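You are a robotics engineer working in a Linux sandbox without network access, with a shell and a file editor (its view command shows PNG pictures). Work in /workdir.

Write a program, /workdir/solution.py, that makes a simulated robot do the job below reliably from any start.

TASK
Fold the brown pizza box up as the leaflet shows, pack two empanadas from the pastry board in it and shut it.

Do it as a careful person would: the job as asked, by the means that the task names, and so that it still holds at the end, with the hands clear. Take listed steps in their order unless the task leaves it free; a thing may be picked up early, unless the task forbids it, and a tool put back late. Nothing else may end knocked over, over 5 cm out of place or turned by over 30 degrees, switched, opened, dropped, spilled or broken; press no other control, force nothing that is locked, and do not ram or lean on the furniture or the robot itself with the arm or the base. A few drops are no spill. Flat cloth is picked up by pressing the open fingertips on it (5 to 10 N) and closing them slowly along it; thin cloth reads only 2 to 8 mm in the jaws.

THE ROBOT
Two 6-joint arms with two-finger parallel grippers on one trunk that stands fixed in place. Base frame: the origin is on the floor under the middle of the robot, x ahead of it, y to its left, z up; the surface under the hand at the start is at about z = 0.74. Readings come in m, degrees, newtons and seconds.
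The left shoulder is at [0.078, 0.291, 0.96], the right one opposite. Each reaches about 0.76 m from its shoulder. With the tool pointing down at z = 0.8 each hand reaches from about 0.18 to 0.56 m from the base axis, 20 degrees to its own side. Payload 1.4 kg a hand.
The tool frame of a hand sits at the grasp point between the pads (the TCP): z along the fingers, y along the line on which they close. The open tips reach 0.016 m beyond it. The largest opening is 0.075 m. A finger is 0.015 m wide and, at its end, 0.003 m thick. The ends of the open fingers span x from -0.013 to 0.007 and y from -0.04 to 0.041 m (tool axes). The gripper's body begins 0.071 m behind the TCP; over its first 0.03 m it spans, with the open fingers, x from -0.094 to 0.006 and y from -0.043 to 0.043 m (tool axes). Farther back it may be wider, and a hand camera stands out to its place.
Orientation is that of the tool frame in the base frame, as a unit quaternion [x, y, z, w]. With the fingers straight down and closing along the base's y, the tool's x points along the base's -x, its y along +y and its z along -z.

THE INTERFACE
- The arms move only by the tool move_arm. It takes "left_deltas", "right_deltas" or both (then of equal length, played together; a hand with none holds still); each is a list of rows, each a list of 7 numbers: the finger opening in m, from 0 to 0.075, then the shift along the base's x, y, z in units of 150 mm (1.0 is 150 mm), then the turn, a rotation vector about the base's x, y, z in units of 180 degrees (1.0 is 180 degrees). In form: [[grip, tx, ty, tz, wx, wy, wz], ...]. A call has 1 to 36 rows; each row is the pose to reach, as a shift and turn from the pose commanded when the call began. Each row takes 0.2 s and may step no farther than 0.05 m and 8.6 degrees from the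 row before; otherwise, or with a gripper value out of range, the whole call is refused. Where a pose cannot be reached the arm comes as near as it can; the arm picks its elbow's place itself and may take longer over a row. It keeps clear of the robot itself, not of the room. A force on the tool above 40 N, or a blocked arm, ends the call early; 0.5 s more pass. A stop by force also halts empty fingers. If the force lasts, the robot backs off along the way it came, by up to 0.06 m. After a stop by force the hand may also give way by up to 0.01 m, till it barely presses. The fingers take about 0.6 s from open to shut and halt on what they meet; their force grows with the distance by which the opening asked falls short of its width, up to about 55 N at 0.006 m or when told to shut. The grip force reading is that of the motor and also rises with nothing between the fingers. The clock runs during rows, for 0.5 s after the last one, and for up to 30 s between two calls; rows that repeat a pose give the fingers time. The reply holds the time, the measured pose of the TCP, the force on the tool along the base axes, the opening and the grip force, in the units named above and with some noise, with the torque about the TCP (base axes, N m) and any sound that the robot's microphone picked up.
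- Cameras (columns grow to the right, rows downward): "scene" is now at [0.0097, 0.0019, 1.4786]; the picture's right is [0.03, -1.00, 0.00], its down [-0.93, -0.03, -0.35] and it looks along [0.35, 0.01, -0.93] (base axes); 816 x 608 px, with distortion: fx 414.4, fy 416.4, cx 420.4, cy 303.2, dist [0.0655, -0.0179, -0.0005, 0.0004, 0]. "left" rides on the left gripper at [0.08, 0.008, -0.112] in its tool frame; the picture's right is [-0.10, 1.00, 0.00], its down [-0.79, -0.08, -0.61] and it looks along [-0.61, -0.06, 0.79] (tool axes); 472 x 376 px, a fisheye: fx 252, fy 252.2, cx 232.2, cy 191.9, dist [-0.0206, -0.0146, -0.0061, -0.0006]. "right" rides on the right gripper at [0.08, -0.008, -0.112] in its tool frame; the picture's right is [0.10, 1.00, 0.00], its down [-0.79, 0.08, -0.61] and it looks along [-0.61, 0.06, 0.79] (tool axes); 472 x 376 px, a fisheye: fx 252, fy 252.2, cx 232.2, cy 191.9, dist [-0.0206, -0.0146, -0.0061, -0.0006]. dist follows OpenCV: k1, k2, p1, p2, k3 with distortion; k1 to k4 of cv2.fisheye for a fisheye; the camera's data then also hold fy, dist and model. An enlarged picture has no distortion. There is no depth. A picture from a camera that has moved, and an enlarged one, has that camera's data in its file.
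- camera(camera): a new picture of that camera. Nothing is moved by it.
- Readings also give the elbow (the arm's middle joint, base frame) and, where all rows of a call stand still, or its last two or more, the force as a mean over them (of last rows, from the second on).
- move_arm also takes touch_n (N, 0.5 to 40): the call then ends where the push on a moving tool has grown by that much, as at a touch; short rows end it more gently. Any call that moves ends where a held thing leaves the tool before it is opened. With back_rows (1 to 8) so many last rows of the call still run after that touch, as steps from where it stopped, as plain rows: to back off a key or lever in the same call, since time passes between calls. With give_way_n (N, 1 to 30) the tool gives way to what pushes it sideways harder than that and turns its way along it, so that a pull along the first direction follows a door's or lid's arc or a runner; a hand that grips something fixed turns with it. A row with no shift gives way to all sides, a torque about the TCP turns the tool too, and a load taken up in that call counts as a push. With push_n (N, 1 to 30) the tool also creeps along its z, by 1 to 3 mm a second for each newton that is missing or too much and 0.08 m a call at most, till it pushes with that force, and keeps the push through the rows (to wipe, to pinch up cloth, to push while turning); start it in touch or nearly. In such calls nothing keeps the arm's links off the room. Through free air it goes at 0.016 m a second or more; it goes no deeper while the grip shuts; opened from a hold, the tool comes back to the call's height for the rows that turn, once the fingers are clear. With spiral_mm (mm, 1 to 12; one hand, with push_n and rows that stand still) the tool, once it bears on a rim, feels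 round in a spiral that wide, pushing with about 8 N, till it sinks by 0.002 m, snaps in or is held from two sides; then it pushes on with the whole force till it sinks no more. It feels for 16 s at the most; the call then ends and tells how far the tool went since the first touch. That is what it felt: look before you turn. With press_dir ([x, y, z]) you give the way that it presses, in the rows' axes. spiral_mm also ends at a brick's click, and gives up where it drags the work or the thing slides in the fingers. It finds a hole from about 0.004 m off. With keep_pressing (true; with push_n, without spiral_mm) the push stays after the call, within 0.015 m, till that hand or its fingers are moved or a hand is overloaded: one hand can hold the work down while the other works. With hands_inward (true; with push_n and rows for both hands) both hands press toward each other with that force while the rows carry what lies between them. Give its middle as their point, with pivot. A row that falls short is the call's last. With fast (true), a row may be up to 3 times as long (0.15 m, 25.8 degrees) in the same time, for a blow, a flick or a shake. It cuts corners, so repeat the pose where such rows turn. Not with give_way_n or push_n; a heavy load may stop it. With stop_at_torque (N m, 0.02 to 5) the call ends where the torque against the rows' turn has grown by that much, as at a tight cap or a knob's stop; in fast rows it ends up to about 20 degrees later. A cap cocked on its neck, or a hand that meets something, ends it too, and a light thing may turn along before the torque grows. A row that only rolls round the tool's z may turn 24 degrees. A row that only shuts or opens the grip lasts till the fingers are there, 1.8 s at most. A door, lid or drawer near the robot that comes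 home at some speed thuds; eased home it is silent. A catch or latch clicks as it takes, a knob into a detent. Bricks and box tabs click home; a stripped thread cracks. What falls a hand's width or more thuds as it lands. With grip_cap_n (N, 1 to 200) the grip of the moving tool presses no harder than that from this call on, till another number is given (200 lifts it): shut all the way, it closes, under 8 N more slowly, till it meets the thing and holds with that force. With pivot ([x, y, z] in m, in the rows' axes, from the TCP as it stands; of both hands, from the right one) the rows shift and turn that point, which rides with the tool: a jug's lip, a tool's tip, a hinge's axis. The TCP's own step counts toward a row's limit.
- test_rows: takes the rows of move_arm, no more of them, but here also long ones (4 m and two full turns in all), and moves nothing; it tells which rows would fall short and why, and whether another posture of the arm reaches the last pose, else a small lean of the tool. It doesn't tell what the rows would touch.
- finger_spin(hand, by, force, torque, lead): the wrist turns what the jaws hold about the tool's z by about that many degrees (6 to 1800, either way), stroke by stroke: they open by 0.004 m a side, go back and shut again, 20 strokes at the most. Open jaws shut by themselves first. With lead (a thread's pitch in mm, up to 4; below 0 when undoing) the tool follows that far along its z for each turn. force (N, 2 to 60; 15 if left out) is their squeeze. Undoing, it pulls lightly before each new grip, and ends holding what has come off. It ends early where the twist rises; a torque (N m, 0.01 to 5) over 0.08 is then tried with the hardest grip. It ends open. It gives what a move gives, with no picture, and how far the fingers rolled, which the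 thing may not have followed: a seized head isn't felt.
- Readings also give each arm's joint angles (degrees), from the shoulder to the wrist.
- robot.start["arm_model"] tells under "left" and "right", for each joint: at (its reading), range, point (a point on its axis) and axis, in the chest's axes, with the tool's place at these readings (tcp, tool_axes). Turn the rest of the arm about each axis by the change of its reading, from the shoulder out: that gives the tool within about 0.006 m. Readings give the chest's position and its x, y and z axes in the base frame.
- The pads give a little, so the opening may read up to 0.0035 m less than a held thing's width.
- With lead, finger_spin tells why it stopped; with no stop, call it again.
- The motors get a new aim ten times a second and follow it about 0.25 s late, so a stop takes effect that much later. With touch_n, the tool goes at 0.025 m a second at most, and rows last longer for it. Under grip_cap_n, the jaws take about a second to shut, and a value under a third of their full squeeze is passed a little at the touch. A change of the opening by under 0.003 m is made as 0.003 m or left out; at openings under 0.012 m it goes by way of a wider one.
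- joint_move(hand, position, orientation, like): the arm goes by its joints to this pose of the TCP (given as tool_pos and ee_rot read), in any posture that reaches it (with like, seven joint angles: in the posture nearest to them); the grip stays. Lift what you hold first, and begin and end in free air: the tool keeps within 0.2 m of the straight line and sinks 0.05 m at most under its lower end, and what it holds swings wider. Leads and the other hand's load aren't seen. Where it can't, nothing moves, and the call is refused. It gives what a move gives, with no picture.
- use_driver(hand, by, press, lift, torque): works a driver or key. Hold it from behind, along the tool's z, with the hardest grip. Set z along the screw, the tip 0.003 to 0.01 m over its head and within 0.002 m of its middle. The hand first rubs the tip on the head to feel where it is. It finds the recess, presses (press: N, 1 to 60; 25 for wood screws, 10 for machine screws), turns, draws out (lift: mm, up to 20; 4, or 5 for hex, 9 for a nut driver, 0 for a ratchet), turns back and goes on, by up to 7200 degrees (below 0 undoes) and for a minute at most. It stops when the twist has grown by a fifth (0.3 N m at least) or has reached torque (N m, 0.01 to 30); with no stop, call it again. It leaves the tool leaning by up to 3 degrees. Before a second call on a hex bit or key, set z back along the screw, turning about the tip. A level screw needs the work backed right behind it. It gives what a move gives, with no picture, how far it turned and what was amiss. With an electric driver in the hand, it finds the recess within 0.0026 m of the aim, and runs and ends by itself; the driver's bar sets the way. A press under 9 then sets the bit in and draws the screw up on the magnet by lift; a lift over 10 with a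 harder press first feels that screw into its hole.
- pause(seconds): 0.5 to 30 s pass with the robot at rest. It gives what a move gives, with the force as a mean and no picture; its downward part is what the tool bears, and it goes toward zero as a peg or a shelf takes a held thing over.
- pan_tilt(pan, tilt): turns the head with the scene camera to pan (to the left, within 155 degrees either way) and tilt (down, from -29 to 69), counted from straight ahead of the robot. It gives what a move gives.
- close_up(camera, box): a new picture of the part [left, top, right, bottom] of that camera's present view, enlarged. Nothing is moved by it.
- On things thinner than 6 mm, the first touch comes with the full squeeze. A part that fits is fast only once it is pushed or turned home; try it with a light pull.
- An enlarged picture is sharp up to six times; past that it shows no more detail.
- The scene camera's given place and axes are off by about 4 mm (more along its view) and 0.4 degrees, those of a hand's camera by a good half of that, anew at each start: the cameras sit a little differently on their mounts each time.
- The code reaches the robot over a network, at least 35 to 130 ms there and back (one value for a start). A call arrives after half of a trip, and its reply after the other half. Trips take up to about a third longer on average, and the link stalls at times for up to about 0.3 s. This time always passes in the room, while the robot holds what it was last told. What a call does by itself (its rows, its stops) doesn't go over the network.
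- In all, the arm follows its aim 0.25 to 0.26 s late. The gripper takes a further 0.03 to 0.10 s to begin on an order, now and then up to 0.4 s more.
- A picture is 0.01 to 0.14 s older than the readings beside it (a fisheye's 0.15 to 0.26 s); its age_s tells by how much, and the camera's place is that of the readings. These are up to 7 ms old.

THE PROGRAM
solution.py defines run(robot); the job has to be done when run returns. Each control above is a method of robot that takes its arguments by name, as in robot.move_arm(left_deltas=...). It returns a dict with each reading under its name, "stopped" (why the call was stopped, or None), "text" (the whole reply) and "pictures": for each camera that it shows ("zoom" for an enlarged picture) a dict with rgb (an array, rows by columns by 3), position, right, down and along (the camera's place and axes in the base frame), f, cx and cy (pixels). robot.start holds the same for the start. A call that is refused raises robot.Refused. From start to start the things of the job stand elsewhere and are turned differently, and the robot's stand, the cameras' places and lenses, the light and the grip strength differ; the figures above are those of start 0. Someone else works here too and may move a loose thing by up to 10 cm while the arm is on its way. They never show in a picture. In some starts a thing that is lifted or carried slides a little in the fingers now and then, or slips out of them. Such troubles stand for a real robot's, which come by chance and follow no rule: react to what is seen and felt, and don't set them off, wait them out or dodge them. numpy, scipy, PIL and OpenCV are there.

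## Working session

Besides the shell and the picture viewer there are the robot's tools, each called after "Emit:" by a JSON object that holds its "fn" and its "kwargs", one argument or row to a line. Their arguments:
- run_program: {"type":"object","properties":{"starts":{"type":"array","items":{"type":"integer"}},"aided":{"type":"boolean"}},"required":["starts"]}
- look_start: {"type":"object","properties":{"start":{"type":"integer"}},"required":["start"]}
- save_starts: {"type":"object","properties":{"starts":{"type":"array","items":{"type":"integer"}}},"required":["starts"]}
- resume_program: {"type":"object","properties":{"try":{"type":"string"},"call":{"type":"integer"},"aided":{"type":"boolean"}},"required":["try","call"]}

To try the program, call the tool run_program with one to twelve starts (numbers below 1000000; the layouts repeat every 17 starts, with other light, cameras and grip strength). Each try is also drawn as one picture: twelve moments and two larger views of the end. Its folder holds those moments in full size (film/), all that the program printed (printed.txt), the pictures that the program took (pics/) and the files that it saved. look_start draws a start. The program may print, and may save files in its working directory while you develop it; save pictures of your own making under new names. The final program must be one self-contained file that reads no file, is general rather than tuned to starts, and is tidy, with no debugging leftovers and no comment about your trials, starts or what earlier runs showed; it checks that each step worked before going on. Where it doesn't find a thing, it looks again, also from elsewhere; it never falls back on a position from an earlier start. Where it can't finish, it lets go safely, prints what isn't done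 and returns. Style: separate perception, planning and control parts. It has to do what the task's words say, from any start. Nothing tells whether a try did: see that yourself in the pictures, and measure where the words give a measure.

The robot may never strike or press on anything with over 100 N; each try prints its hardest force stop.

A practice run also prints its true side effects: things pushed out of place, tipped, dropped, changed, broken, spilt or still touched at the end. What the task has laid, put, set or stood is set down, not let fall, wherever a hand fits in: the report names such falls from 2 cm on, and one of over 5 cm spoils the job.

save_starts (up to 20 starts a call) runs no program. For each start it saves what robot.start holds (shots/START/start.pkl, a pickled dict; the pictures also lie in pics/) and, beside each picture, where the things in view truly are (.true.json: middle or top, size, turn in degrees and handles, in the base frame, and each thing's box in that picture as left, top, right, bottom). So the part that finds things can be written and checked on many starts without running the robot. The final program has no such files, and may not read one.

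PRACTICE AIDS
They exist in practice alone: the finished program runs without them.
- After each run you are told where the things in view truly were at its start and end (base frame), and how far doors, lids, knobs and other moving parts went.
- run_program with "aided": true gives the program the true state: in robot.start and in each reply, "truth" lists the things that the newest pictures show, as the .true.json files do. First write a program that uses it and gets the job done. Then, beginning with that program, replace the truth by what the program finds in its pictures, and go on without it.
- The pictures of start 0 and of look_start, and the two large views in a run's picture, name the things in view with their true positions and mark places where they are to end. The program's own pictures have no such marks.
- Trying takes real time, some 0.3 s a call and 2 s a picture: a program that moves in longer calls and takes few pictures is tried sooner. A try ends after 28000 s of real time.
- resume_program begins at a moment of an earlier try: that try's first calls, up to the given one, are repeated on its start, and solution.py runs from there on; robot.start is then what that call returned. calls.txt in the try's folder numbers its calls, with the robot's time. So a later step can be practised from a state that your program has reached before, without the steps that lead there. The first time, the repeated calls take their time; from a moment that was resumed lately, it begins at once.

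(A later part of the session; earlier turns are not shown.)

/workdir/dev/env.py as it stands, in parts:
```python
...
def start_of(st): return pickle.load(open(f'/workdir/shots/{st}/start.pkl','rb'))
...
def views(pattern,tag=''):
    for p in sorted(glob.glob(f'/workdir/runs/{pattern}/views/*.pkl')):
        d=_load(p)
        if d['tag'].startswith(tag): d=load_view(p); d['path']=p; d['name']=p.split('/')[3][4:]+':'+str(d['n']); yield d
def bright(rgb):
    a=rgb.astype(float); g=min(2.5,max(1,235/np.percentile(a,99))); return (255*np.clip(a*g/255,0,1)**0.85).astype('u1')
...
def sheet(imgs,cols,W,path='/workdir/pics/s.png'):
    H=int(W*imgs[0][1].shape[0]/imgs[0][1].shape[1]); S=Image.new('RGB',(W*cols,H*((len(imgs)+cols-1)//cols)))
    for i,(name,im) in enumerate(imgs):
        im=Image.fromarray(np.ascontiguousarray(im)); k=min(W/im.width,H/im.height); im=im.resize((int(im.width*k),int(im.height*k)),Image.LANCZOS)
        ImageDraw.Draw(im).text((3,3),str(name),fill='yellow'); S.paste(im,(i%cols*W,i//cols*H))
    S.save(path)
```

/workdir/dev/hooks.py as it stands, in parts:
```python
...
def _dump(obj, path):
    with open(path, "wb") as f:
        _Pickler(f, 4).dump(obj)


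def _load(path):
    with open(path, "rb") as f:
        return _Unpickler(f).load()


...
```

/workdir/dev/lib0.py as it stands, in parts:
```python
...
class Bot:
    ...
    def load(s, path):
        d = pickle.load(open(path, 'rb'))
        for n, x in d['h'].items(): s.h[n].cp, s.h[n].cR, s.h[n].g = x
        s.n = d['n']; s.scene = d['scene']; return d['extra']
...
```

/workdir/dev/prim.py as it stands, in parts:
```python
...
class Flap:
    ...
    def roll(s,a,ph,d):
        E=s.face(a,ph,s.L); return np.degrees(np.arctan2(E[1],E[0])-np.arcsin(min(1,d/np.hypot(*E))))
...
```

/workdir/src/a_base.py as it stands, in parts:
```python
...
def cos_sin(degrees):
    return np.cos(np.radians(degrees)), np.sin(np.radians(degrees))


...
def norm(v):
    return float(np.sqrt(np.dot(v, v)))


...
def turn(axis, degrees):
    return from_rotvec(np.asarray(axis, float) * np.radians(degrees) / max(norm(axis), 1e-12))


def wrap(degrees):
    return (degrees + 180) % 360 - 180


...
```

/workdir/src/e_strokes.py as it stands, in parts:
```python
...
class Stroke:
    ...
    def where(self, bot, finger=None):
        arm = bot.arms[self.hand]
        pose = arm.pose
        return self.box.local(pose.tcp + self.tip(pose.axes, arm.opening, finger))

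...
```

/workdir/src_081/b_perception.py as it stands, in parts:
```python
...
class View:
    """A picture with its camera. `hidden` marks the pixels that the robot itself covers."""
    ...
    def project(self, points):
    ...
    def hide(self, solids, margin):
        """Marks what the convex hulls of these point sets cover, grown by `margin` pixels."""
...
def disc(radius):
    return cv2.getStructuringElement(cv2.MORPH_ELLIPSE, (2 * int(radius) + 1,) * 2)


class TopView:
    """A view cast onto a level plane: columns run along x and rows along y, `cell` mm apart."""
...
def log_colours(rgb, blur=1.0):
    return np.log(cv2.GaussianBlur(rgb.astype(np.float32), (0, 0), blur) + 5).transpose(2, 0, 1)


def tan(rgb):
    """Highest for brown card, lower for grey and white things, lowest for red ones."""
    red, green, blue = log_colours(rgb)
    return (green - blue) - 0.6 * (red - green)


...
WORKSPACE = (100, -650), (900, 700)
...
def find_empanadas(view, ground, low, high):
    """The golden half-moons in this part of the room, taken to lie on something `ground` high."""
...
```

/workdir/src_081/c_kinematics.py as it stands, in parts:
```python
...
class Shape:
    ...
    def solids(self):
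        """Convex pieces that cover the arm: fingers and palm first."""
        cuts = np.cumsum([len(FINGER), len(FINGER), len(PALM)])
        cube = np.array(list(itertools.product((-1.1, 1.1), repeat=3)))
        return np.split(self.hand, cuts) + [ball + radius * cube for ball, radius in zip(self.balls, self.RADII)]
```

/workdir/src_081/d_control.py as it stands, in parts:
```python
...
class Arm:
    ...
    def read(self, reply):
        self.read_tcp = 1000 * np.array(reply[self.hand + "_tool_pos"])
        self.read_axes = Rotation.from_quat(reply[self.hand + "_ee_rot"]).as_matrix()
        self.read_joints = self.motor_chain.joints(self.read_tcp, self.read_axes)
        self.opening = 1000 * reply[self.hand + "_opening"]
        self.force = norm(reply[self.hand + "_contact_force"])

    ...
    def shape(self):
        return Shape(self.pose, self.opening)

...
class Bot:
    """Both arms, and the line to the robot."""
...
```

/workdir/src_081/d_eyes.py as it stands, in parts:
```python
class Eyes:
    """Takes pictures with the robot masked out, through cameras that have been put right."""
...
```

```bash
cd /workdir && cat src/d_control.py
```

```text
# ---------------------------------------------------------------------------------------
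# Control: soft arms that follow aims
# ---------------------------------------------------------------------------------------

SHUT = -1.0         # as an opening: squeeze
NO_WRENCH = np.zeros(6)
NO_CAP = 200
LASTING_FORCE = 30      # if it reads more for a while, the robot may ease off by itself


@dataclass
class Aim:
    """A pose for a hand, the force and torque it is to exert there, and the rows it may take."""

    tcp: np.ndarray
    axes: np.ndarray
    opening: float = 0.0
    wrench: np.ndarray = field(default_factory=NO_WRENCH.copy)
    rows: int = 0           # 0: as many as the distance needs
    box: Box = None         # the box's state at that moment, where it differs from the stroke's start


def easing(rows):
    """Shares of a way, one for each row, that end gently."""
    return np.r_[np.arange(1, rows), rows - np.array([0.45, 0.12, 0])] / rows


class Arm:
    """Knows where a hand really is, and commands beyond an aim by what the joints will lag.

    `goal` is the wanted (joint angles, opening, wrench); `sense` is the way each joint last turned.
    """

    STIFFNESS = 1000.0 * np.array([80, 80, 80, 10, 10, 10])     # N mm for each radian
    FRICTION = np.radians([0.42, 0, 0, 0.6, 0.9, 0.95])
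    FRICTION_BY_LOAD = np.radians([0, 0.17, 0.19, 0.5, 0.5, 0])
    SAG = np.radians([0, 0.1, 0.15, 0.1, 0, 0])
    FLEX = np.radians([0.055, 0.055, 0.055, 0.13, 0.13, 0.13])  # for each N m
    PLAY = np.radians([0.2, 0.22, 0.17, 0.2, 0.2, 0.5])
    PLAY_TORQUE = np.array([0.5, 0.7, 0.7, 0.2, 0.2, 0.1])

    def __init__(self, hand, start):
        self.hand = hand
        self.motor_chain = Chain(start, hand)       # as the robot reads itself
        self.chain = copy.copy(self.motor_chain)    # as calibrated
        self.offsets, self.mount = np.zeros(6), np.zeros(6)
        self.sense, self.learned_friction = np.zeros(6), np.zeros((2, 6))
        self.read(start)
        self.accept_pose(min(self.opening, WIDEST))

    def read(self, reply):
        self.read_tcp = 1000 * np.array(reply[self.hand + "_tool_pos"])
        self.read_axes = Rotation.from_quat(reply[self.hand + "_ee_rot"]).as_matrix()
        self.read_joints = self.motor_chain.joints(self.read_tcp, self.read_axes)
        self.opening = 1000 * reply[self.hand + "_opening"]
        self.force = norm(reply[self.hand + "_contact_force"])

    def accept_pose(self, opening):
        """After a stop the robot counts its commands from the pose that it reads."""
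        self.commanded = (self.read_tcp, self.read_axes, opening)
        q = self.read_joints + self.offsets
        self.goal = (q + self.give(q, NO_WRENCH), opening, NO_WRENCH)

    def give(self, q, wrench):
        """How far flex and the gears' play take the joints beyond what their motors read."""
        linkage = self.chain.linkage(q)
        torques = 1.05 * linkage.loads() - linkage.torques(wrench) / 1000
        return self.FLEX * torques + self.PLAY * np.tanh(torques / self.PLAY_TORQUE - 1.5 * self.sense)

    @property
    def joints(self):
        q = self.read_joints + self.offsets
        return q + self.give(q, self.goal[2])

    @property
    def pose(self):
        return self.chain.linkage(self.joints)

    @property
    def aim(self):
        linkage = self.chain.linkage(self.goal[0])
        return Aim(linkage.tcp, linkage.axes, *self.goal[1:])

    @property
    def shape(self):
        return Shape(self.pose, self.opening)

    def slack(self, q):
        """How many degrees the joints are from their limits; the nearly straight elbow counts for less."""
        room = (self.chain.limits + self.offsets[:, None] - q[:, None]) * (-1, 1)
        room[2, 0] /= 3.5
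        return np.degrees(room.min())

    def allows(self, q, margin):
        return self.slack(q) > margin

    def headroom(self, wanted):
        """How much of that height the hand can rise straight up from its aim."""
        aim = self.aim
        while wanted > 0 and not self.allows(self.chain.joints(aim.tcp + wanted * Z, aim.axes), 2):
            wanted -= 5
        return max(wanted, 0)

    def pushing(self, q, wrench):
        """The joint angles to command so that the hand, held back at q, exerts the wrench."""
        return q + self.chain.linkage(q).torques(wrench) / self.STIFFNESS if wrench.any() else q

    def shapes(self, q, opening, wrench=NO_WRENCH):
        """The arm as it really is, and as the robot takes it to be when it checks a command against itself."""
        return (Shape(self.chain.linkage(q), opening),
                Shape(self.motor_chain.linkage(self.pushing(q, wrench) - self.offsets), opening))

    def camera_motion(self):
        """The rigid motion from where the robot reads the hand's camera to where it really is."""
        pose = self.pose
        rotation = pose.axes @ from_rotvec(self.mount[3:]) @ self.read_axes.T
        return rotation, pose.tcp + pose.axes @ self.mount[:3] - rotation @ self.read_tcp

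    def calibrate(self, sightings, touches):
        """Fits the joints' offsets, the arm's foot and the camera's mount; False if the data disagree.

        A sighting is (joint angles, TCP, axes) as the camera tells them; a touch is (joint angles, height).
        """
        spread = np.r_[[0.04] * 6, [2.5] * 3, [0.004] * 3, [3] * 3]

        def misfits(x):
            found = []
            for q, tcp, axes in sightings:
                pose = self.motor_chain.linkage(q + x[:6])
                found += [tcp - pose.tcp - pose.axes @ x[6:9] - x[12:],
                          170 * to_rotvec(axes @ (pose.axes @ from_rotvec(x[9:12])).T)]
            for q, height in touches:
                pose = self.motor_chain.linkage(q + x[:6])
                found.append([2 * (height - (pose.tcp + pose.axes @ TIP)[2] - x[14])])
            return np.concatenate(found)

        x = least_squares(lambda x: np.r_[misfits(x), 0.7 * x / spread], np.zeros(15), x_scale=spread,
                          loss="soft_l1", f_scale=2).x
        errors = np.linalg.norm(misfits(x)[:6 * len(sightings)].reshape(-1, 6), axis=1)
        note(self.hand, "offsets", np.degrees(x[:6]), "mount", x[6:9], "foot", x[12:], "misfits", errors, misfits(x)[6 * len(sightings):] / 2)
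        if errors.max() > 9:
            del sightings[errors.argmax()]
            return len(sightings) >= 4 and self.calibrate(sightings, touches)
        self.goal = (self.goal[0] + x[:6] - self.offsets, *self.goal[1:])
        self.offsets, self.mount, self.chain.base = x[:6], x[6:12], self.motor_chain.base + x[12:]
        return True

    def path(self, aims, speed, spin):
        """Goals for each row along straight lines through the aims."""
        goals, a, margin = [], self.aim, min(1.5, self.slack(self.goal[0]) - 0.3)
        for b in aims:
            rotation = to_rotvec(b.axes @ a.axes.T)
            length, angle = norm(b.tcp - a.tcp), np.degrees(norm(rotation))
            rows = b.rows or max(1, int(np.ceil(5 * max(length / speed, angle / spin) - 1e-6)))
            gentle = b is aims[-1] and not b.rows and max(length / 8, angle / 1.7) > rows
            for t in easing(rows) if gentle else np.arange(1, rows + 1) / rows:
                q = self.chain.joints(a.tcp + t * (b.tcp - a.tcp), from_rotvec(t * rotation) @ a.axes)
                if not self.allows(q, margin):
                    raise NoWay(f"the {self.hand} hand cannot reach")
                opening = b.opening if SHUT in (a.opening, b.opening) else a.opening + t * (b.opening - a.opening)
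                goals.append((q, opening, a.wrench + t * (b.wrench - a.wrench)))
            a = b
        return goals

    def command(self, goal):
        """Makes this the goal; returns the (TCP, axes, opening) to ask of the robot for it."""
        q, opening, wrench = goal
        self.sense = np.clip(self.sense + (q - self.goal[0]) / np.radians(0.05), -1, 1)
        self.goal = goal
        friction = (self.FRICTION + self.FRICTION_BY_LOAD * np.abs(self.chain.linkage(q).loads())
                    + np.where(self.sense > 0, *self.learned_friction))
        asked = self.motor_chain.linkage(self.pushing(q, wrench) - self.offsets - self.give(q, wrench) - self.SAG
                                         + friction * self.sense)
        return asked.tcp, asked.axes, float(np.clip(opening, 0, WIDEST))

    def learn(self):
        """Corrects the friction terms by what the free hand falls short; False if it is on its aim."""
        pose, aim = self.pose, self.aim
        if norm(pose.tcp - aim.tcp) < 1.2 and norm(to_rotvec(pose.axes @ aim.axes.T)) < 0.012:
            return False
        for j, error in enumerate(self.goal[0] - self.joints):
            least = np.radians((0.08, 0.08, 0.1, 0.15, 0.15, 0.3)[j])
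            if abs(error) > least:
                if abs(self.sense[j]) == 1:
                    terms = self.learned_friction[int(self.sense[j] < 0)]
                    terms[j] = np.clip(terms[j] + 0.8 * error * self.sense[j], -0.012, 0.02)
                if error * self.sense[j] > 0 or abs(error) > 2 * least:
                    self.sense[j] = np.sign(error)
        return True


class Bot:
    """Both arms, and the line to the robot."""

    def __init__(self, robot):
        self.robot = robot
        self.arms = {hand: Arm(hand, robot.start) for hand in HANDS}
        self.clicks = 0
        self.astray = set()     # the hands whose command is only roughly known

    def call(self, name, **arguments):
        try:
            reply = getattr(self.robot, name)(**arguments)
        except self.robot.Refused as refusal:
            raise NoWay(f"{name} was refused: {refusal}") from refusal
        if "left_tool_pos" in reply:
            for arm in self.arms.values():
                arm.read(reply)
        self.clicks += sum(line.count("click") for line in reply["text"].splitlines() if line.startswith("heard"))
        return reply

    def move(self, aims, speed=150, spin=25, cap=None):
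        """Takes each hand through its aims. False if something slipped from the fingers on the way."""
        return self.play({hand: self.arms[hand].path(aims[hand], speed, spin) for hand in aims}, cap)

    def play(self, paths, cap=None):
        before = {hand: (arm.goal, arm.sense) for hand, arm in self.arms.items()}
        commands = self._commands(paths)
        for first in range(0, len(next(iter(commands.values()))), 36):
            batch = {hand: poses[first:first + 36] for hand, poses in commands.items()}
            arguments = {f"{hand}_deltas": self._rows(hand, poses) for hand, poses in batch.items()}
            try:
                verdict = self.call("test_rows", **arguments)["text"]
                if "short" in verdict:
                    raise NoWay(verdict)
                reply = self.call("move_arm", **arguments, **({"grip_cap_n": cap} if cap else {}))
            except NoWay:
                for hand in paths:
                    arm = self.arms[hand]
                    arm.goal, arm.sense = before[hand] if first == 0 else ((arm.joints, *arm.goal[1:]), arm.sense)
                raise
            if reply["stopped"] or "short" in reply["text"]:
                return self._stopped(reply["stopped"], paths)
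            for hand, poses in batch.items():
                self.arms[hand].commanded = poses[-1]
        self._check_presses(paths)
        return True

    def settle(self, hand, rounds=3):
        arm = self.arms[hand]
        for _ in range(rounds):
            if arm.learn():
                self.play({hand: [arm.goal] * 2})

    def pin_down(self, hand):
        """Gives a hand in free air its command outright, if that is in doubt."""
        arm = self.arms[hand]
        tcp, axes, _ = arm.commanded
        if hand in self.astray or norm(arm.pose.tcp - arm.aim.tcp) > 18:
            note("PIN", hand, arm.pose.tcp - arm.aim.tcp)
            with suppress(NoWay):
                self.call("joint_move", hand=hand, position=(tcp / 1000).tolist(),
                          orientation=Rotation.from_matrix(axes).as_quat().tolist())
                self.astray.discard(hand)

    def _commands(self, paths):
        """The poses to ask for, as many for each hand, in steps that the robot accepts."""
        commands = {hand: [self.arms[hand].commanded] for hand in paths}
        for row in range(max(map(len, paths.values()))):
            steps = {hand: (commands[hand][-1], self.arms[hand].command(path[min(row, len(path) - 1)]))
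                     for hand, path in paths.items()}
            turns = {hand: to_rotvec(b[1] @ a[1].T) for hand, (a, b) in steps.items()}
            parts = 1 + int(max(max(norm(b[0] - a[0]) / 48, np.degrees(norm(turns[hand])) / 8.3)
                                for hand, (a, b) in steps.items()))
            for hand, (a, b) in steps.items():
                commands[hand] += [(a[0] + t * (b[0] - a[0]), from_rotvec(t * turns[hand]) @ a[1], b[2])
                                   for t in np.arange(1, parts + 1) / parts]
        return {hand: poses[1:] for hand, poses in commands.items()}

    def _rows(self, hand, poses):
        tcp, axes, _ = self.arms[hand].commanded
        return [[opening / 1000, *((p - tcp) / 150).tolist(), *(to_rotvec(r @ axes.T) / np.pi).tolist()]
                for p, r, opening in poses]

    def _check_presses(self, hands):
        hard = [hand for hand in hands if self.arms[hand].force > LASTING_FORCE + 1]
        if hard:
            note("hard", [self.arms[hand].force for hand in hard])
            self.call("pause", seconds=0.5)
            eased = [hand for hand in hard if self.arms[hand].force < LASTING_FORCE / 2]
            if eased:
                self._stopped(None, eased)

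    def _stopped(self, reason, paths):
        """A stop makes both hands' commands their measured poses; a row that falls short, only its own."""
        note("STOP", reason)
        pressing = {hand: [arm.goal] * 3 for hand, arm in self.arms.items()
                    if hand not in paths and arm.goal[2].any()}
        for hand in HANDS if reason else paths:
            self.arms[hand].accept_pose(np.clip(self.arms[hand].opening, 0, WIDEST))
            self.astray.add(hand)
        if "held thing" not in (reason or ""):
            raise Setback(reason or "an arm did not follow")
        if pressing:
            self.play(pressing)
        return False
```

```bash
cd /workdir && cat > dev/w1.py <<'EOF'
exec(open('/workdir/dev/env.py').read())
imgs=[]
for d in views('08[12]*','pick'):
    e=d['watch']; v=d['view']
    top=TopView(v,e.foot+0.45*30,e.middle-130,e.middle+130,1)
    img=bright(top.rgb); img[~top.seen]=img[~top.seen]*0.6+(0,0,70)
    f=find_empanadas(v,e.foot,e.middle-130,e.middle+130)
    for t in d['things']:
        if t['name']=='empanada':
            c=1000*np.array(t['centre'][:2])-top.low; u=np.array(cos_sin(t['yaw']))
            cv2.line(img,tuple((c-54*u).astype(int)),tuple((c+54*u).astype(int)),(0,255,0),1)
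    for g in f:
        c=g.middle-top.low; u=np.array(cos_sin(g.yaw)); cv2.line(img,tuple((c-54*u).astype(int)),tuple((c+54*u).astype(int)),(255,0,255),1)
    imgs.append((d['name'],img))
print(len(imgs)); sheet(imgs[:24],6,260)
print([t for t in d['things']])
EOF
python3 dev/w1.py
```

```text
28
[{'name': 'empanada', 'centre': [0.403, 0.169, 0.758], 'size': [0.108, 0.051, 0.03], 'yaw': -93.0, 'tilt': 0, 'foot_top_z': [0.743, 0.773]}, {'name': 'empanada', 'centre': [0.333, -0.188, 0.769], 'size': [0.108, 0.051, 0.029], 'yaw': 117.0, 'tilt': 0, 'foot_top_z': [0.754, 0.783]}, {'name': 'pastry board', 'centre': [0.372, -0.162, 0.747], 'size': [0.135, 0.2, 0.014], 'yaw': 124.0, 'tilt': 0, 'foot_top_z': [0.74, 0.754]}, {'name': 'rusty sieve', 'centre': [0.47, -0.38, 0.786], 'size': [0.044, 0.044, 0.092], 'yaw': -90.0, 'tilt': 0, 'foot_top_z': [0.74, 0.832]}, {'name': 'new sieve', 'centre': [0.36, -0.46, 0.786], 'size': [0.044, 0.044, 0.092], 'yaw': -90.0, 'tilt': 0, 'foot_top_z': [0.74, 0.832]}]
```

View /workdir/pics/s.png

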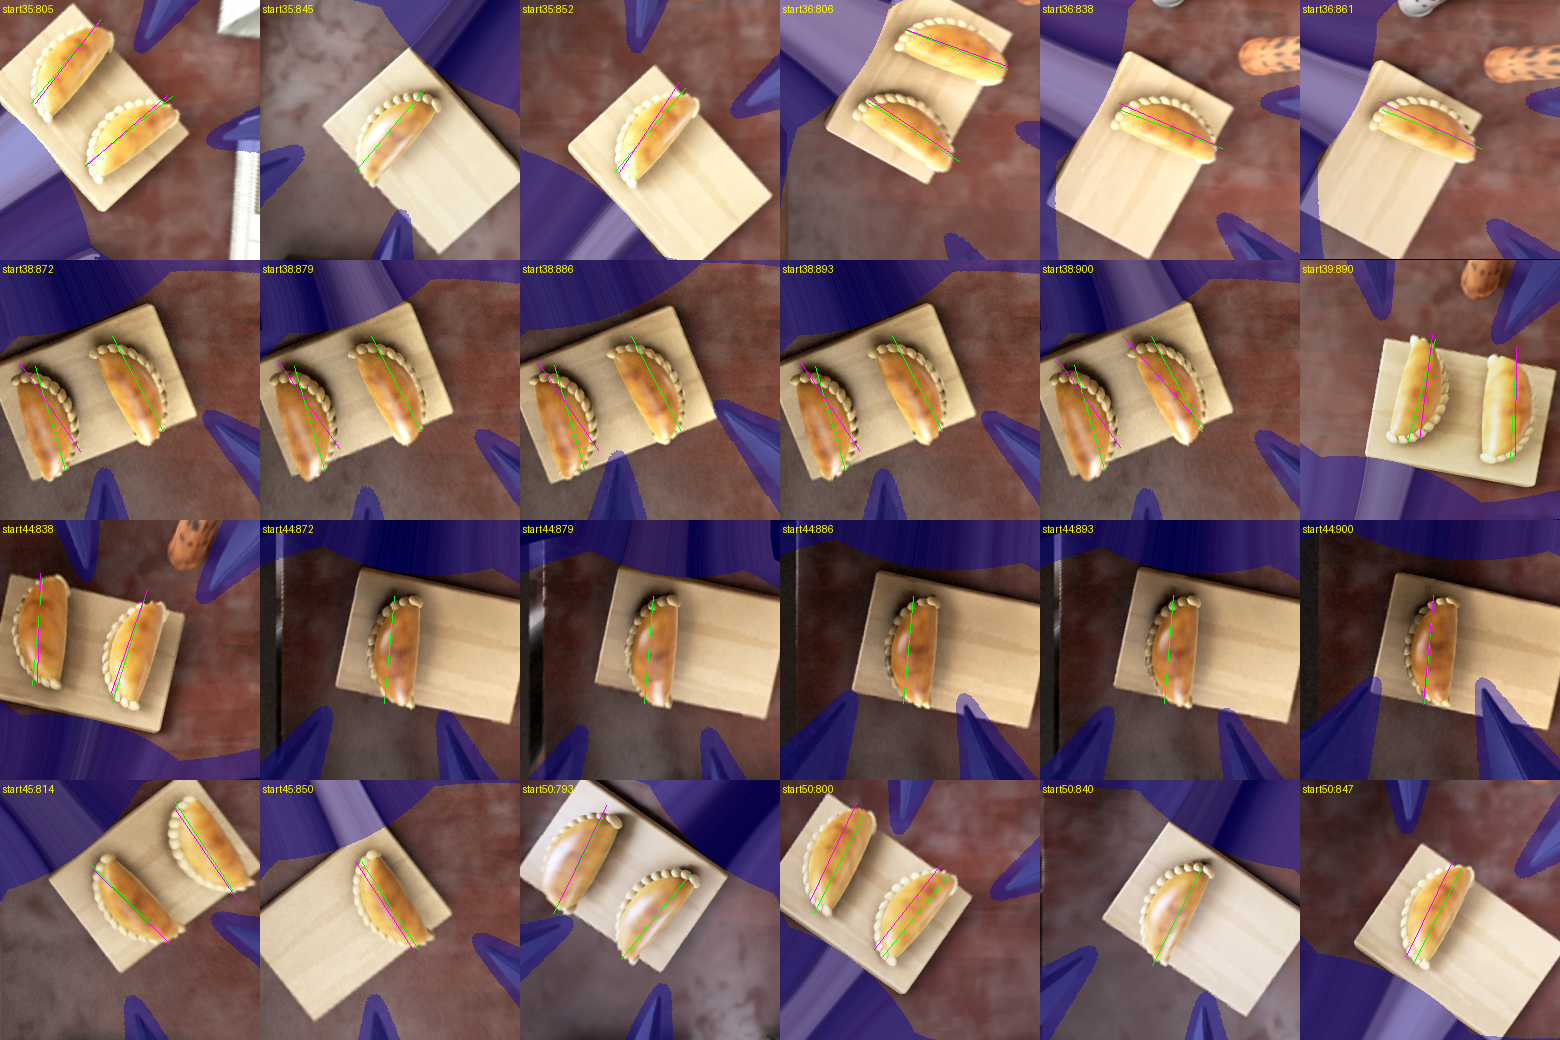

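```bash
cd /workdir && cat > dev/w2.py <<'EOF'
exec(open('/workdir/dev/env.py').read())
imgs=[]
for d in views('08[123]*','whole'):
    v=d['view']; b=d['box']
    es=[t for t in d['things'] if t['name']=='empanada']
    if not any(t['foot_top_z'][0]<0.75 for t in es): continue
    key=(d['name'].split(':')[0],tuple(round(t['centre'][0],2) for t in es))
    if key in [k for k,_ in imgs]: continue
    c=b.origin[:2]
    top=TopView(v,743+12,c-(130,330),c+(130,130),1)
    img=bright(top.rgb); img[~top.seen]=img[~top.seen]*0.6+(0,0,70)
    imgs.append((key,img.transpose(1,0,2)[::-1,::-1])); print(d['name'],[(t['centre'],t['yaw'],t['tilt']) for t in es],b.place)
print(len(imgs)); sheet(imgs[:12],3,480)
EOF
python3 dev/w2.py
```

```text
start35:1037 [([0.388, 0.103, 0.758], -51.0, 0), ([0.337, 0.064, 0.758], -49.0, 0)] [363.   82.4  37.3]
start35:1052 [([0.411, 0.105, 0.758], -63.0, 0), ([0.353, 0.076, 0.758], -61.0, 0)] [381.2  90.1  25.8]
start35:842 [([0.416, 0.082, 0.758], -83.0, 0), ([0.447, -0.182, 0.769], 130.0, 0)] [383.8  75.2   5.3]
start35:887 [([0.416, 0.082, 0.758], -83.0, 0), ([0.352, 0.075, 0.758], -81.0, 0)] [383.8  75.2   5.3]
start35:950 [([0.415, 0.107, 0.758], -64.0, 0), ([0.356, 0.08, 0.758], -63.0, 0)] [384.3  94.1  24.4]
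start36:835 [([0.416, 0.127, 0.758], -91.0, 0), ([0.444, -0.356, 0.769], -159.0, 0)] [388.2 117.1   4.8]
start36:858 [([0.416, 0.127, 0.758], -91.0, 0), ([0.45, -0.365, 0.769], -159.0, 0)] [388.2 117.1   4.9]
start36:894 [([0.415, 0.127, 0.758], -91.0, 0), ([0.356, 0.121, 0.758], -92.0, 0)] [388.7 117.1   4.9]
start38:924 [([0.406, -0.002, 0.752], 28.0, 144), ([0.252, -0.275, 0.769], -106.0, 0)] [375.3 117.    8.1]
start39:925 [([0.462, 0.076, 0.758], 92.0, 0), ([0.639, -0.206, 0.769], -87.0, 0)] [435.5  76.   -2.7]
start44:869 [([0.394, 0.067, 0.758], -98.0, 0), ([0.257, -0.207, 0.769], 95.0, 0)] [364.4  75.8  -4.7]
start44:935 [([0.393, 0.067, 0.758], -98.0, 0), ([0.332, 0.081, 0.758], 85.0, 0)] [364.4  75.8  -4.7]
start45:1066 [([0.39, 0.089, 0.758], 127.0, 0), ([0.336, 0.058, 0.758], 128.0, 0)] [362.1  76.7  38.1]
start45:1081 [([0.41, 0.097, 0.758], 114.0, 0), ([0.349, 0.078, 0.758], 115.0, 0)] [378.   90.   25.8]
start45:1114 [([0.389, 0.09, 0.758], 124.0, 0), ([0.333, 0.061, 0.758], 126.0, 0)] [359.1  78.8  36. ]
start45:847 [([0.409, 0.072, 0.758], 96.0, 0), ([0.435, -0.274, 0.769], 57.0, 0)] [377.   73.6   7. ]
start45:948 [([0.418, 0.098, 0.758], 113.0, 0), ([0.357, 0.08, 0.758], 114.0, 0)] [385.   93.8  24.6]
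start50:837 [([0.403, 0.135, 0.758], -94.0, 0), ([0.333, -0.188, 0.769], 117.0, 0)] [365.7 123.2  -2.4]
start50:884 [([0.403, 0.135, 0.758], -94.0, 0), ([0.339, 0.135, 0.758], -92.0, 0)] [365.7 123.2  -2.4]
start50:947 [([0.426, 0.087, 0.758], -67.0, 0), ([0.37, 0.058, 0.758], -65.0, 0)] [393.3  64.9  25.2]
20
```

View /workdir/pics/s.png

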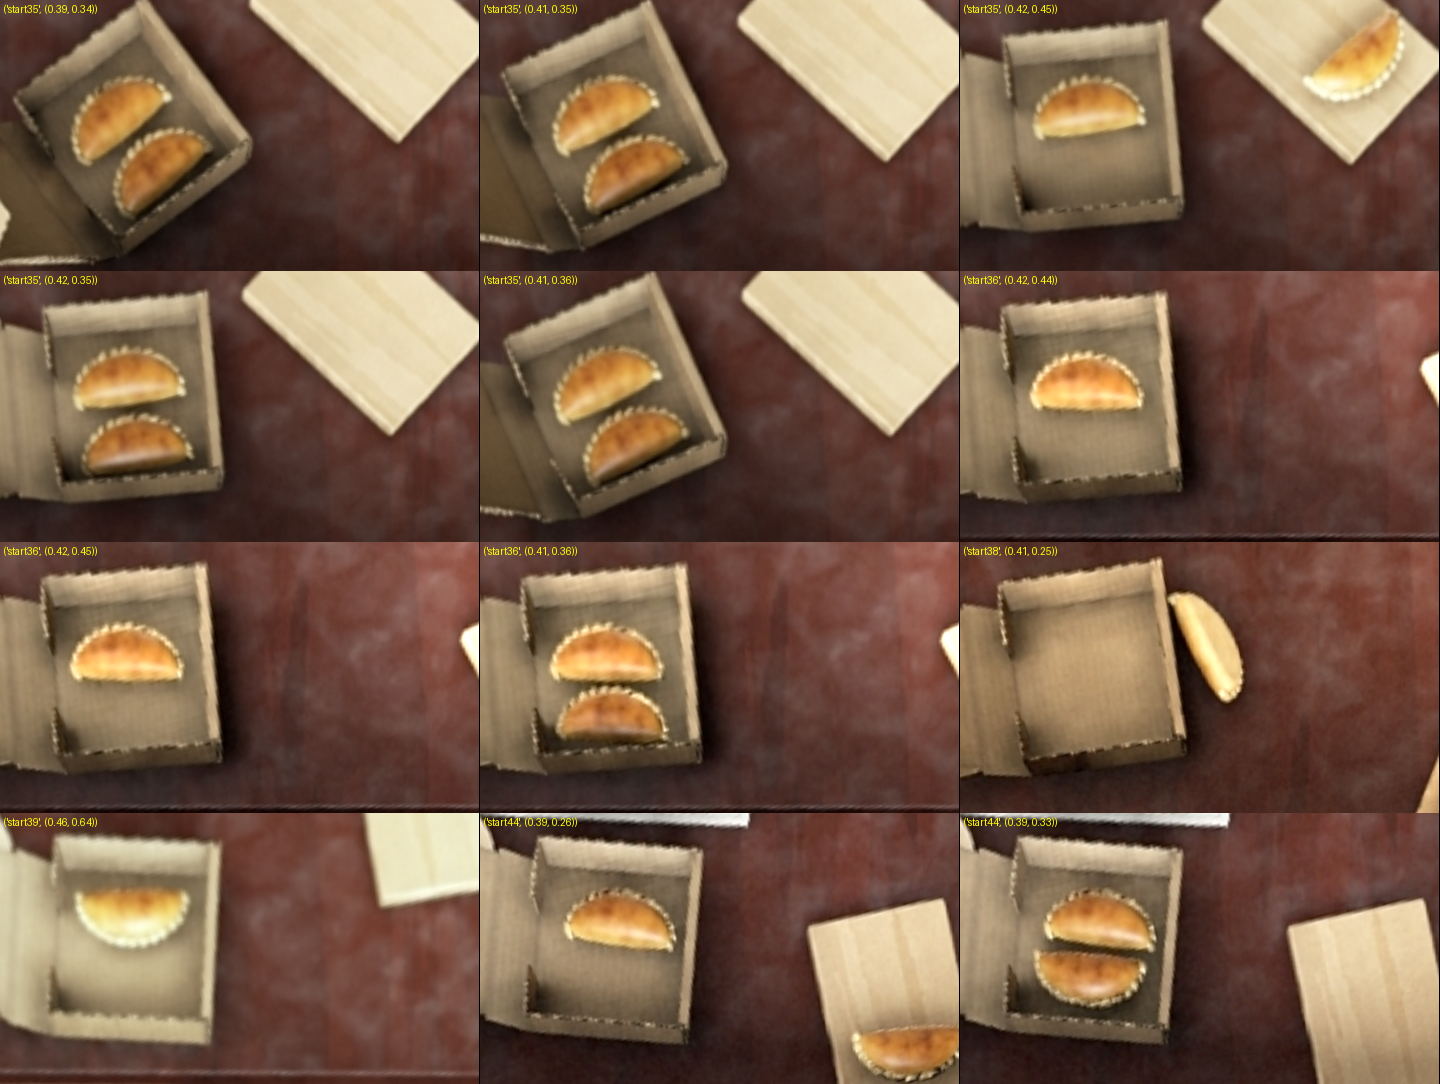

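```bash
cd /workdir && ls shots/0 shots/0/pics && cat > dev/w3.py <<'EOF'
exec(open('/workdir/dev/env.py').read())
cases=[]
for st in sorted(map(int,os.listdir('/workdir/shots'))):
    s=start_of(st); v=View(s['pictures']['scene'])
    tr=json.load(open(glob.glob(f'/workdir/shots/{st}/pics/*scene*.true.json')[0]))
    tr=tr if isinstance(tr,list) else tr.get('things',tr)
    class R: start=s
    b=Bot(R); v.hide([Eyes.SHELF]+[x for a in b.arms.values() for x in a.shape.solids()],3)
    cases.append((f'shot{st}',v,754,*WORKSPACE,[t for t in tr if t['name']=='empanada'],None))
seen=set()
for d in views('0[78]*','whole'):
    es=[t for t in d['things'] if t['name']=='empanada']
    key=(d['name'].split(':')[0],tuple(round(t['centre'][0],2) for t in es))
    if key in seen or '083' in d['path']: continue
    seen.add(key); cases.append(('W'+d['name'],d['view'],754,*WORKSPACE,es,d['box']))
for d in views('0[78]*','pick'):
    e=d['watch']; cases.append(('P'+d['name'],d['view'],e.foot,e.middle-130,e.middle+130,[t for t in d['things'] if t['name']=='empanada'],None))
_dump(cases,'/tmp/food.pkl'); print(len(cases), sum(c[0][0]=='P' for c in cases)); print(cases[0][5])
print(sorted({t['name'] for st in range(17) for f in glob.glob(f'/workdir/shots/{st}/pics/*scene*.true.json') for t in json.load(open(f)) if 'pizza box' not in t['name']}))
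EOF
python3 dev/w3.py
```

```text
shots/0:
pics
start.pkl

shots/0/pics:
000_left.json
000_left.png
000_left.true.json
000_right.json
000_right.png
000_right.true.json
000_scene.json
000_scene.png
000_scene.true.json
94 32
[{'name': 'empanada', 'centre': [0.296, -0.126, 0.769], 'size': [0.108, 0.051, 0.03], 'yaw': -121.0, 'tilt': 0, 'foot_top_z': [0.754, 0.784], 'box': [463, 281, 519, 324]}, {'name': 'empanada', 'centre': [0.372, -0.18, 0.769], 'size': [0.108, 0.051, 0.029], 'yaw': -133.0, 'tilt': 0, 'foot_top_z': [0.754, 0.783], 'box': [493, 244, 539, 289]}]Traceback (most recent call last):
  File "/workdir/dev/w3.py", line 19, in <module>
    print(sorted({t['name'] for st in range(17) for f in glob.glob(f'/workdir/shots/{st}/pics/*scene*.true.json') for t in json.load(open(f)) if 'pizza box' not in t['name']}))
                                                                                                                                                                    ~^^^^^^^^
TypeError: string indices must be integers, not 'str'
```

```bash
cd /workdir && cat > dev/newfood.py <<'EOF'
@lru_cache(maxsize=None)
def half_moon(yaw, cell):
    """Kernels for an empanada seen from above: its rim's directions (doubled), its body, and the ring around it."""
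    reach = 70 // cell
    x, y = np.meshgrid(*[np.arange(-reach, reach + 1) * cell] * 2)
    c, s = cos_sin(yaw)
    along, across = x * c + y * s, y * c - x * s
    arc = np.radians(np.arange(0, 360, 2))
    rim = np.c_[53 * np.cos(arc), np.where(arc < np.pi, 45, 6) * np.sin(arc) - 19.5]
    inside = np.hypot(along / 53, (across + 19.5) / np.where(across > -19.5, 45, 6)) < 1
    depth = cKDTree(rim).query(np.dstack([along, across]))[0] * np.where(inside, 1, -1)
    normal = np.exp(2j * np.arctan2(*np.gradient(depth)))
    kernels = (normal * np.exp(-(depth / SIG) ** 2), (depth > 7) * (across < 12) * 1.0, (np.abs(depth + 5) < 4) * 1.0)
    return [kernel / np.abs(kernel).sum() for kernel in kernels]
SIG=2.5; C=0.04; HZ=10; WG=1
def cands(view, ground, low, high):
    top = TopView(view, ground + HZ, low, high, cell=2)
    seen = cv2.erode(top.seen.astype(np.uint8), disc(1))
    golden = tan(top.rgb)
    slopes = [(cv2.Sobel(a, -1, 1, 0) + 1j * cv2.Sobel(a, -1, 0, 1)) / 8 for a in (log_colours(top.rgb, 0.7)[1], 2*golden)]
    edges = seen * sum(s * s for s in slopes) / (sum(np.abs(s) ** 2 for s in slopes) + C ** 2)
    golden = np.clip(golden, 0, 1) * seen
    def match(image, kernel):
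        return cv2.filter2D(np.float32(image), -1, np.float32(kernel), borderType=cv2.BORDER_CONSTANT)
    best = np.full((5,*seen.shape),-9.)
    for yaw in range(0, 360, 6):
        rim, body, ring = half_moon(yaw, top.cell)
        e = match(edges.real, rim.real) + match(edges.imag, rim.imag)
        g = match(golden, body); r = g - match(golden, ring)
        now = np.array([e + WG*r, np.full_like(e, yaw), e, g, r])
        best = np.where(now[0] > best[0], now, best)
    out=[]
    for _ in range(4):
        i = np.unravel_index(best[0].argmax(), seen.shape); v = best[:, i[0], i[1]].copy()
        out.append((top.xy[i], v))
        c, s = cos_sin(v[1]); d = top.xy - top.xy[i]
        best[0][np.hypot((d @ (c, s)) / 75, (d @ (-s, c)) / 42) < 1] = -9
    return out
EOF
cat > dev/w4.py <<'EOF'
exec(open('/workdir/dev/env.py').read()); exec(open('/workdir/dev/newfood.py').read())
for a in sys.argv[2:]: exec(a)
np.set_printoptions(precision=2)
cases=[c for c in _load('/tmp/food.pkl') if c[0][0] in sys.argv[1]]
good=[];bad=[];t0=time.time()
for name,v,ground,low,high,es,box in cases:
    cs=cands(v,ground,low,high); hit=set()
    for xy,val in cs:
        m=None
        for j,t in enumerate(es):
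            c=1000*np.array(t['centre'][:2]); foot=1000*t['foot_top_z'][0]
            p=xy+(xy-v.origin[:2])*(ground-foot)/(v.origin[2]-ground-HZ)
            if norm(p-c)<25: m=j; u=np.array(cos_sin(t['yaw'])); err=np.r_[(p-c)@u,(p-c)@(-u[1],u[0]),wrap(2*(val[1]-t['yaw']))/2,abs(wrap(val[1]-t['yaw']))>90]
        if m is None: bad.append((name,xy,val))
        else: hit.add(m); good.append((name,err,val))
    for j,t in enumerate(es):
        c=1000*np.array(t['centre'][:2])
        if j not in hit and np.all(c>np.array(low)+60) and np.all(c<np.array(high)-60): print('MISS',name,c,t['tilt'])
print('time',(time.time()-t0)/len(cases))
E=np.array([g[1] for g in good]); print(len(E),'mean',E.mean(0),'sd',E.std(0),'max',np.abs(E).max(0))
for g in sorted(good,key=lambda g:g[2][0])[:8]: print('good',*g)
for g in sorted(good,key=lambda g:-np.abs(g[1]).max())[:5]: print('worst',*g)
for g in sorted(bad,key=lambda g:-g[2][0])[:8]: print('bad',*g)
EOF
python3 dev/w4.py P; python3 dev/w4.py sW
```

```text
time 0.4506518095731735
48 mean [ 0.09  1.46 -2.42  0.  ] sd [9.68 5.17 7.45 0.  ] max [20.62 12.78 20.    0.  ]
good Pstart35:845 [-12.73   0.86   8.     0.  ] [  0.62 138.     0.49   0.29   0.14]
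good Pstart50:801 [-15.78  11.52   3.     0.  ] [  0.62 132.     0.5    0.18   0.12]
good Pstart50:793 [-17.19  12.78   9.     0.  ] [  0.64 138.     0.5    0.21   0.14]
good Pstart41:789 [13.11 -7.19 -5.    0.  ] [  0.7  108.     0.5    0.34   0.2 ]
good Pstart44:879 [3.99 0.38 1.   0.  ] [ 0.71 96.    0.54  0.31  0.16]
good Pstart50:840 [0.39 7.91 3.   0.  ] [  0.71 120.     0.57   0.2    0.14]
good Pstart44:872 [ 9.63 -3.18 -5.    0.  ] [ 0.71 90.    0.57  0.3   0.14]
good Pstart50:846 [1.58 7.47 3.   0.  ] [  0.72 120.     0.59   0.2    0.13]
worst Pstart38:900 [ 20.62  -0.14 -20.     0.  ] [  0.79 234.     0.52   0.45   0.27]
worst Pstart38:872 [ 18.79   0.35 -20.     0.  ] [  0.79 234.     0.53   0.45   0.27]
worst Pstart38:879 [ 18.28   1.63 -20.     0.  ] [  0.79 234.     0.51   0.47   0.28]
worst Pstart38:886 [ 16.2    1.07 -20.     0.  ] [  0.78 234.     0.51   0.47   0.28]
worst Pstart38:893 [ 16.18   2.08 -20.     0.  ] [  0.79 234.     0.51   0.47   0.28]
bad Pstart35:852 [ 522.6  -140.17] [ 0.59 48.    0.53  0.15  0.06]
bad Pstart41:839 [ 462.11 -175.2 ] [ 0.55 18.    0.47  0.19  0.09]
bad Pstart44:900 [ 341.74 -234.61] [ 0.55 12.    0.45  0.2   0.09]
bad Pstart44:879 [ 332.27 -165.06] [  0.54 192.     0.5    0.14   0.05]
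bad Pstart44:893 [ 343.74 -236.7 ] [ 0.53 12.    0.45  0.2   0.08]
bad Pstart44:872 [ 343.33 -237.13] [ 0.52 12.    0.44  0.2   0.08]
bad Pstart44:879 [ 340.27 -241.06] [ 0.52 12.    0.43  0.2   0.08]
bad Pstart41:832 [ 440.11 -127.2 ] [  0.52 198.     0.48   0.14   0.04]
MISS shot0 [ 372. -180.] 0
MISS shot8 [ 572. -232.] 0
MISS shot10 [ 348. -188.] 0
time 6.354671516726094
121 mean [ 1.76 -2.41 -0.81  0.01] sd [5.22 5.25 3.39 0.09] max [16.13 18.66 15.    1.  ]
good shot16 [ 2.81  0.3  -9.    0.  ] [  0.55 120.     0.34   0.33   0.21]
good shot8 [ 1.14 -1.93 -2.    0.  ] [  0.64 264.     0.5    0.34   0.14]
good shot16 [  6.71  -0.05 -15.     0.  ] [  0.67 102.     0.39   0.43   0.28]
good Wstart36:894 [ 3.4  -0.72 -4.    0.  ] [  0.69 264.     0.66   0.37   0.04]
good shot4 [ 5.94 -4.77 -2.    0.  ] [  0.76 240.     0.62   0.34   0.14]
good Wstart44:935 [-1.03 -5.58 -4.    0.  ] [  0.76 258.     0.63   0.4    0.13]
good Wstart22:7 [-6.25 -4.68  3.    0.  ] [  0.76 276.     0.57   0.42   0.19]
good Wstart41:928 [-9.37  2.89  5.    0.  ] [  0.77 276.     0.62   0.45   0.15]
worst Wstart39:9 [ 6.99 18.66  3.    0.  ] [  0.8  276.     0.52   0.47   0.29]
worst Wstart39:925 [ 8.88 16.56 -3.    0.  ] [  0.81 270.     0.51   0.49   0.3 ]
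worst Wstart38:924 [16.13 -2.86  2.    1.  ] [  1.   210.     0.76   0.34   0.24]
worst Wstart50:947 [  3.17 -15.56  -1.     0.  ] [  0.93 294.     0.64   0.47   0.29]
worst shot16 [  6.71  -0.05 -15.     0.  ] [  0.67 102.     0.39   0.43   0.28]
bad shot8 [ 594 -218] [  0.73 258.     0.51   0.36   0.22]
bad Wstart26:7 [ 582 -276] [  0.72 336.     0.55   0.19   0.16]
bad Wstart41:928 [526 256] [ 0.71 66.    0.65  0.16  0.07]
bad shot10 [ 348 -158] [ 0.71 78.    0.45  0.43  0.26]
bad Wstart45:1114 [380 248] [  0.7  216.     0.62   0.19   0.08]
bad shot3 [ 534 -376] [  0.69 324.     0.56   0.15   0.13]
bad shot14 [ 626 -370] [  0.68 330.     0.57   0.13   0.11]
bad Wstart27:7 [ 442 -326] [  0.68 324.     0.56   0.13   0.12]
```

```bash
cd /workdir && cat > dev/w5.py <<'EOF'
exec(open('/workdir/dev/env.py').read())
cases=[c for c in _load('/tmp/food.pkl') if c[0][0]=='P']
want=sys.argv[1:]
imgs=[]
for name,v,ground,low,high,es,box in cases:
    if not any(w in name for w in want): continue
    mid=(low+high)/2
    t=min(es,key=lambda t:norm(1000*np.array(t['centre'][:2])-mid))
    R=turn(Z,t['yaw']); o=np.r_[1000*np.array(t['centre'][:2]),1000*t['foot_top_z'][0]]
    p=v.project(o+15*Z); k=3; h=85
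    img=cv2.resize(bright(v.rgb),None,fx=k,fy=k,interpolation=cv2.INTER_CUBIC)
    for z,col in ((0,(0,255,0)),(30,(0,255,255))):
        c=np.array([(-54,-25.5,z),(54,-25.5,z),(54,25.5,z),(-54,25.5,z)])@R.T+o
        rim=np.vstack([np.linspace(a,b,7) for a,b in zip(c,np.roll(c,-1,0))])
        cv2.polylines(img,[np.round(((v.project(rim)+.5)*k-.5)*8).astype(np.int32)],True,col,1,cv2.LINE_AA,shift=3)
    img=np.pad(img,((300,300),(300,300),(0,0))); x,y=(p*k).astype(int)+300
    imgs.append((name,img[y-h*k:y+h*k,x-h*k:x+h*k])); print(name,(v.origin-o)@R)
sheet(imgs,3,510)
EOF
python3 dev/w5.py 38:872 44:872 35:845 36:838 45:850 39:890
```

```text
Pstart35:845 [-119.8   11.3  157.3]
Pstart36:838 [122.1   6.6 157.5]
Pstart38:872 [119.5  -4.9 155.8]
Pstart39:890 [-117.6   12.6  156.6]
Pstart44:872 [-121.8   -2.9  158.2]
Pstart45:850 [-117.3  -10.   160.9]
```

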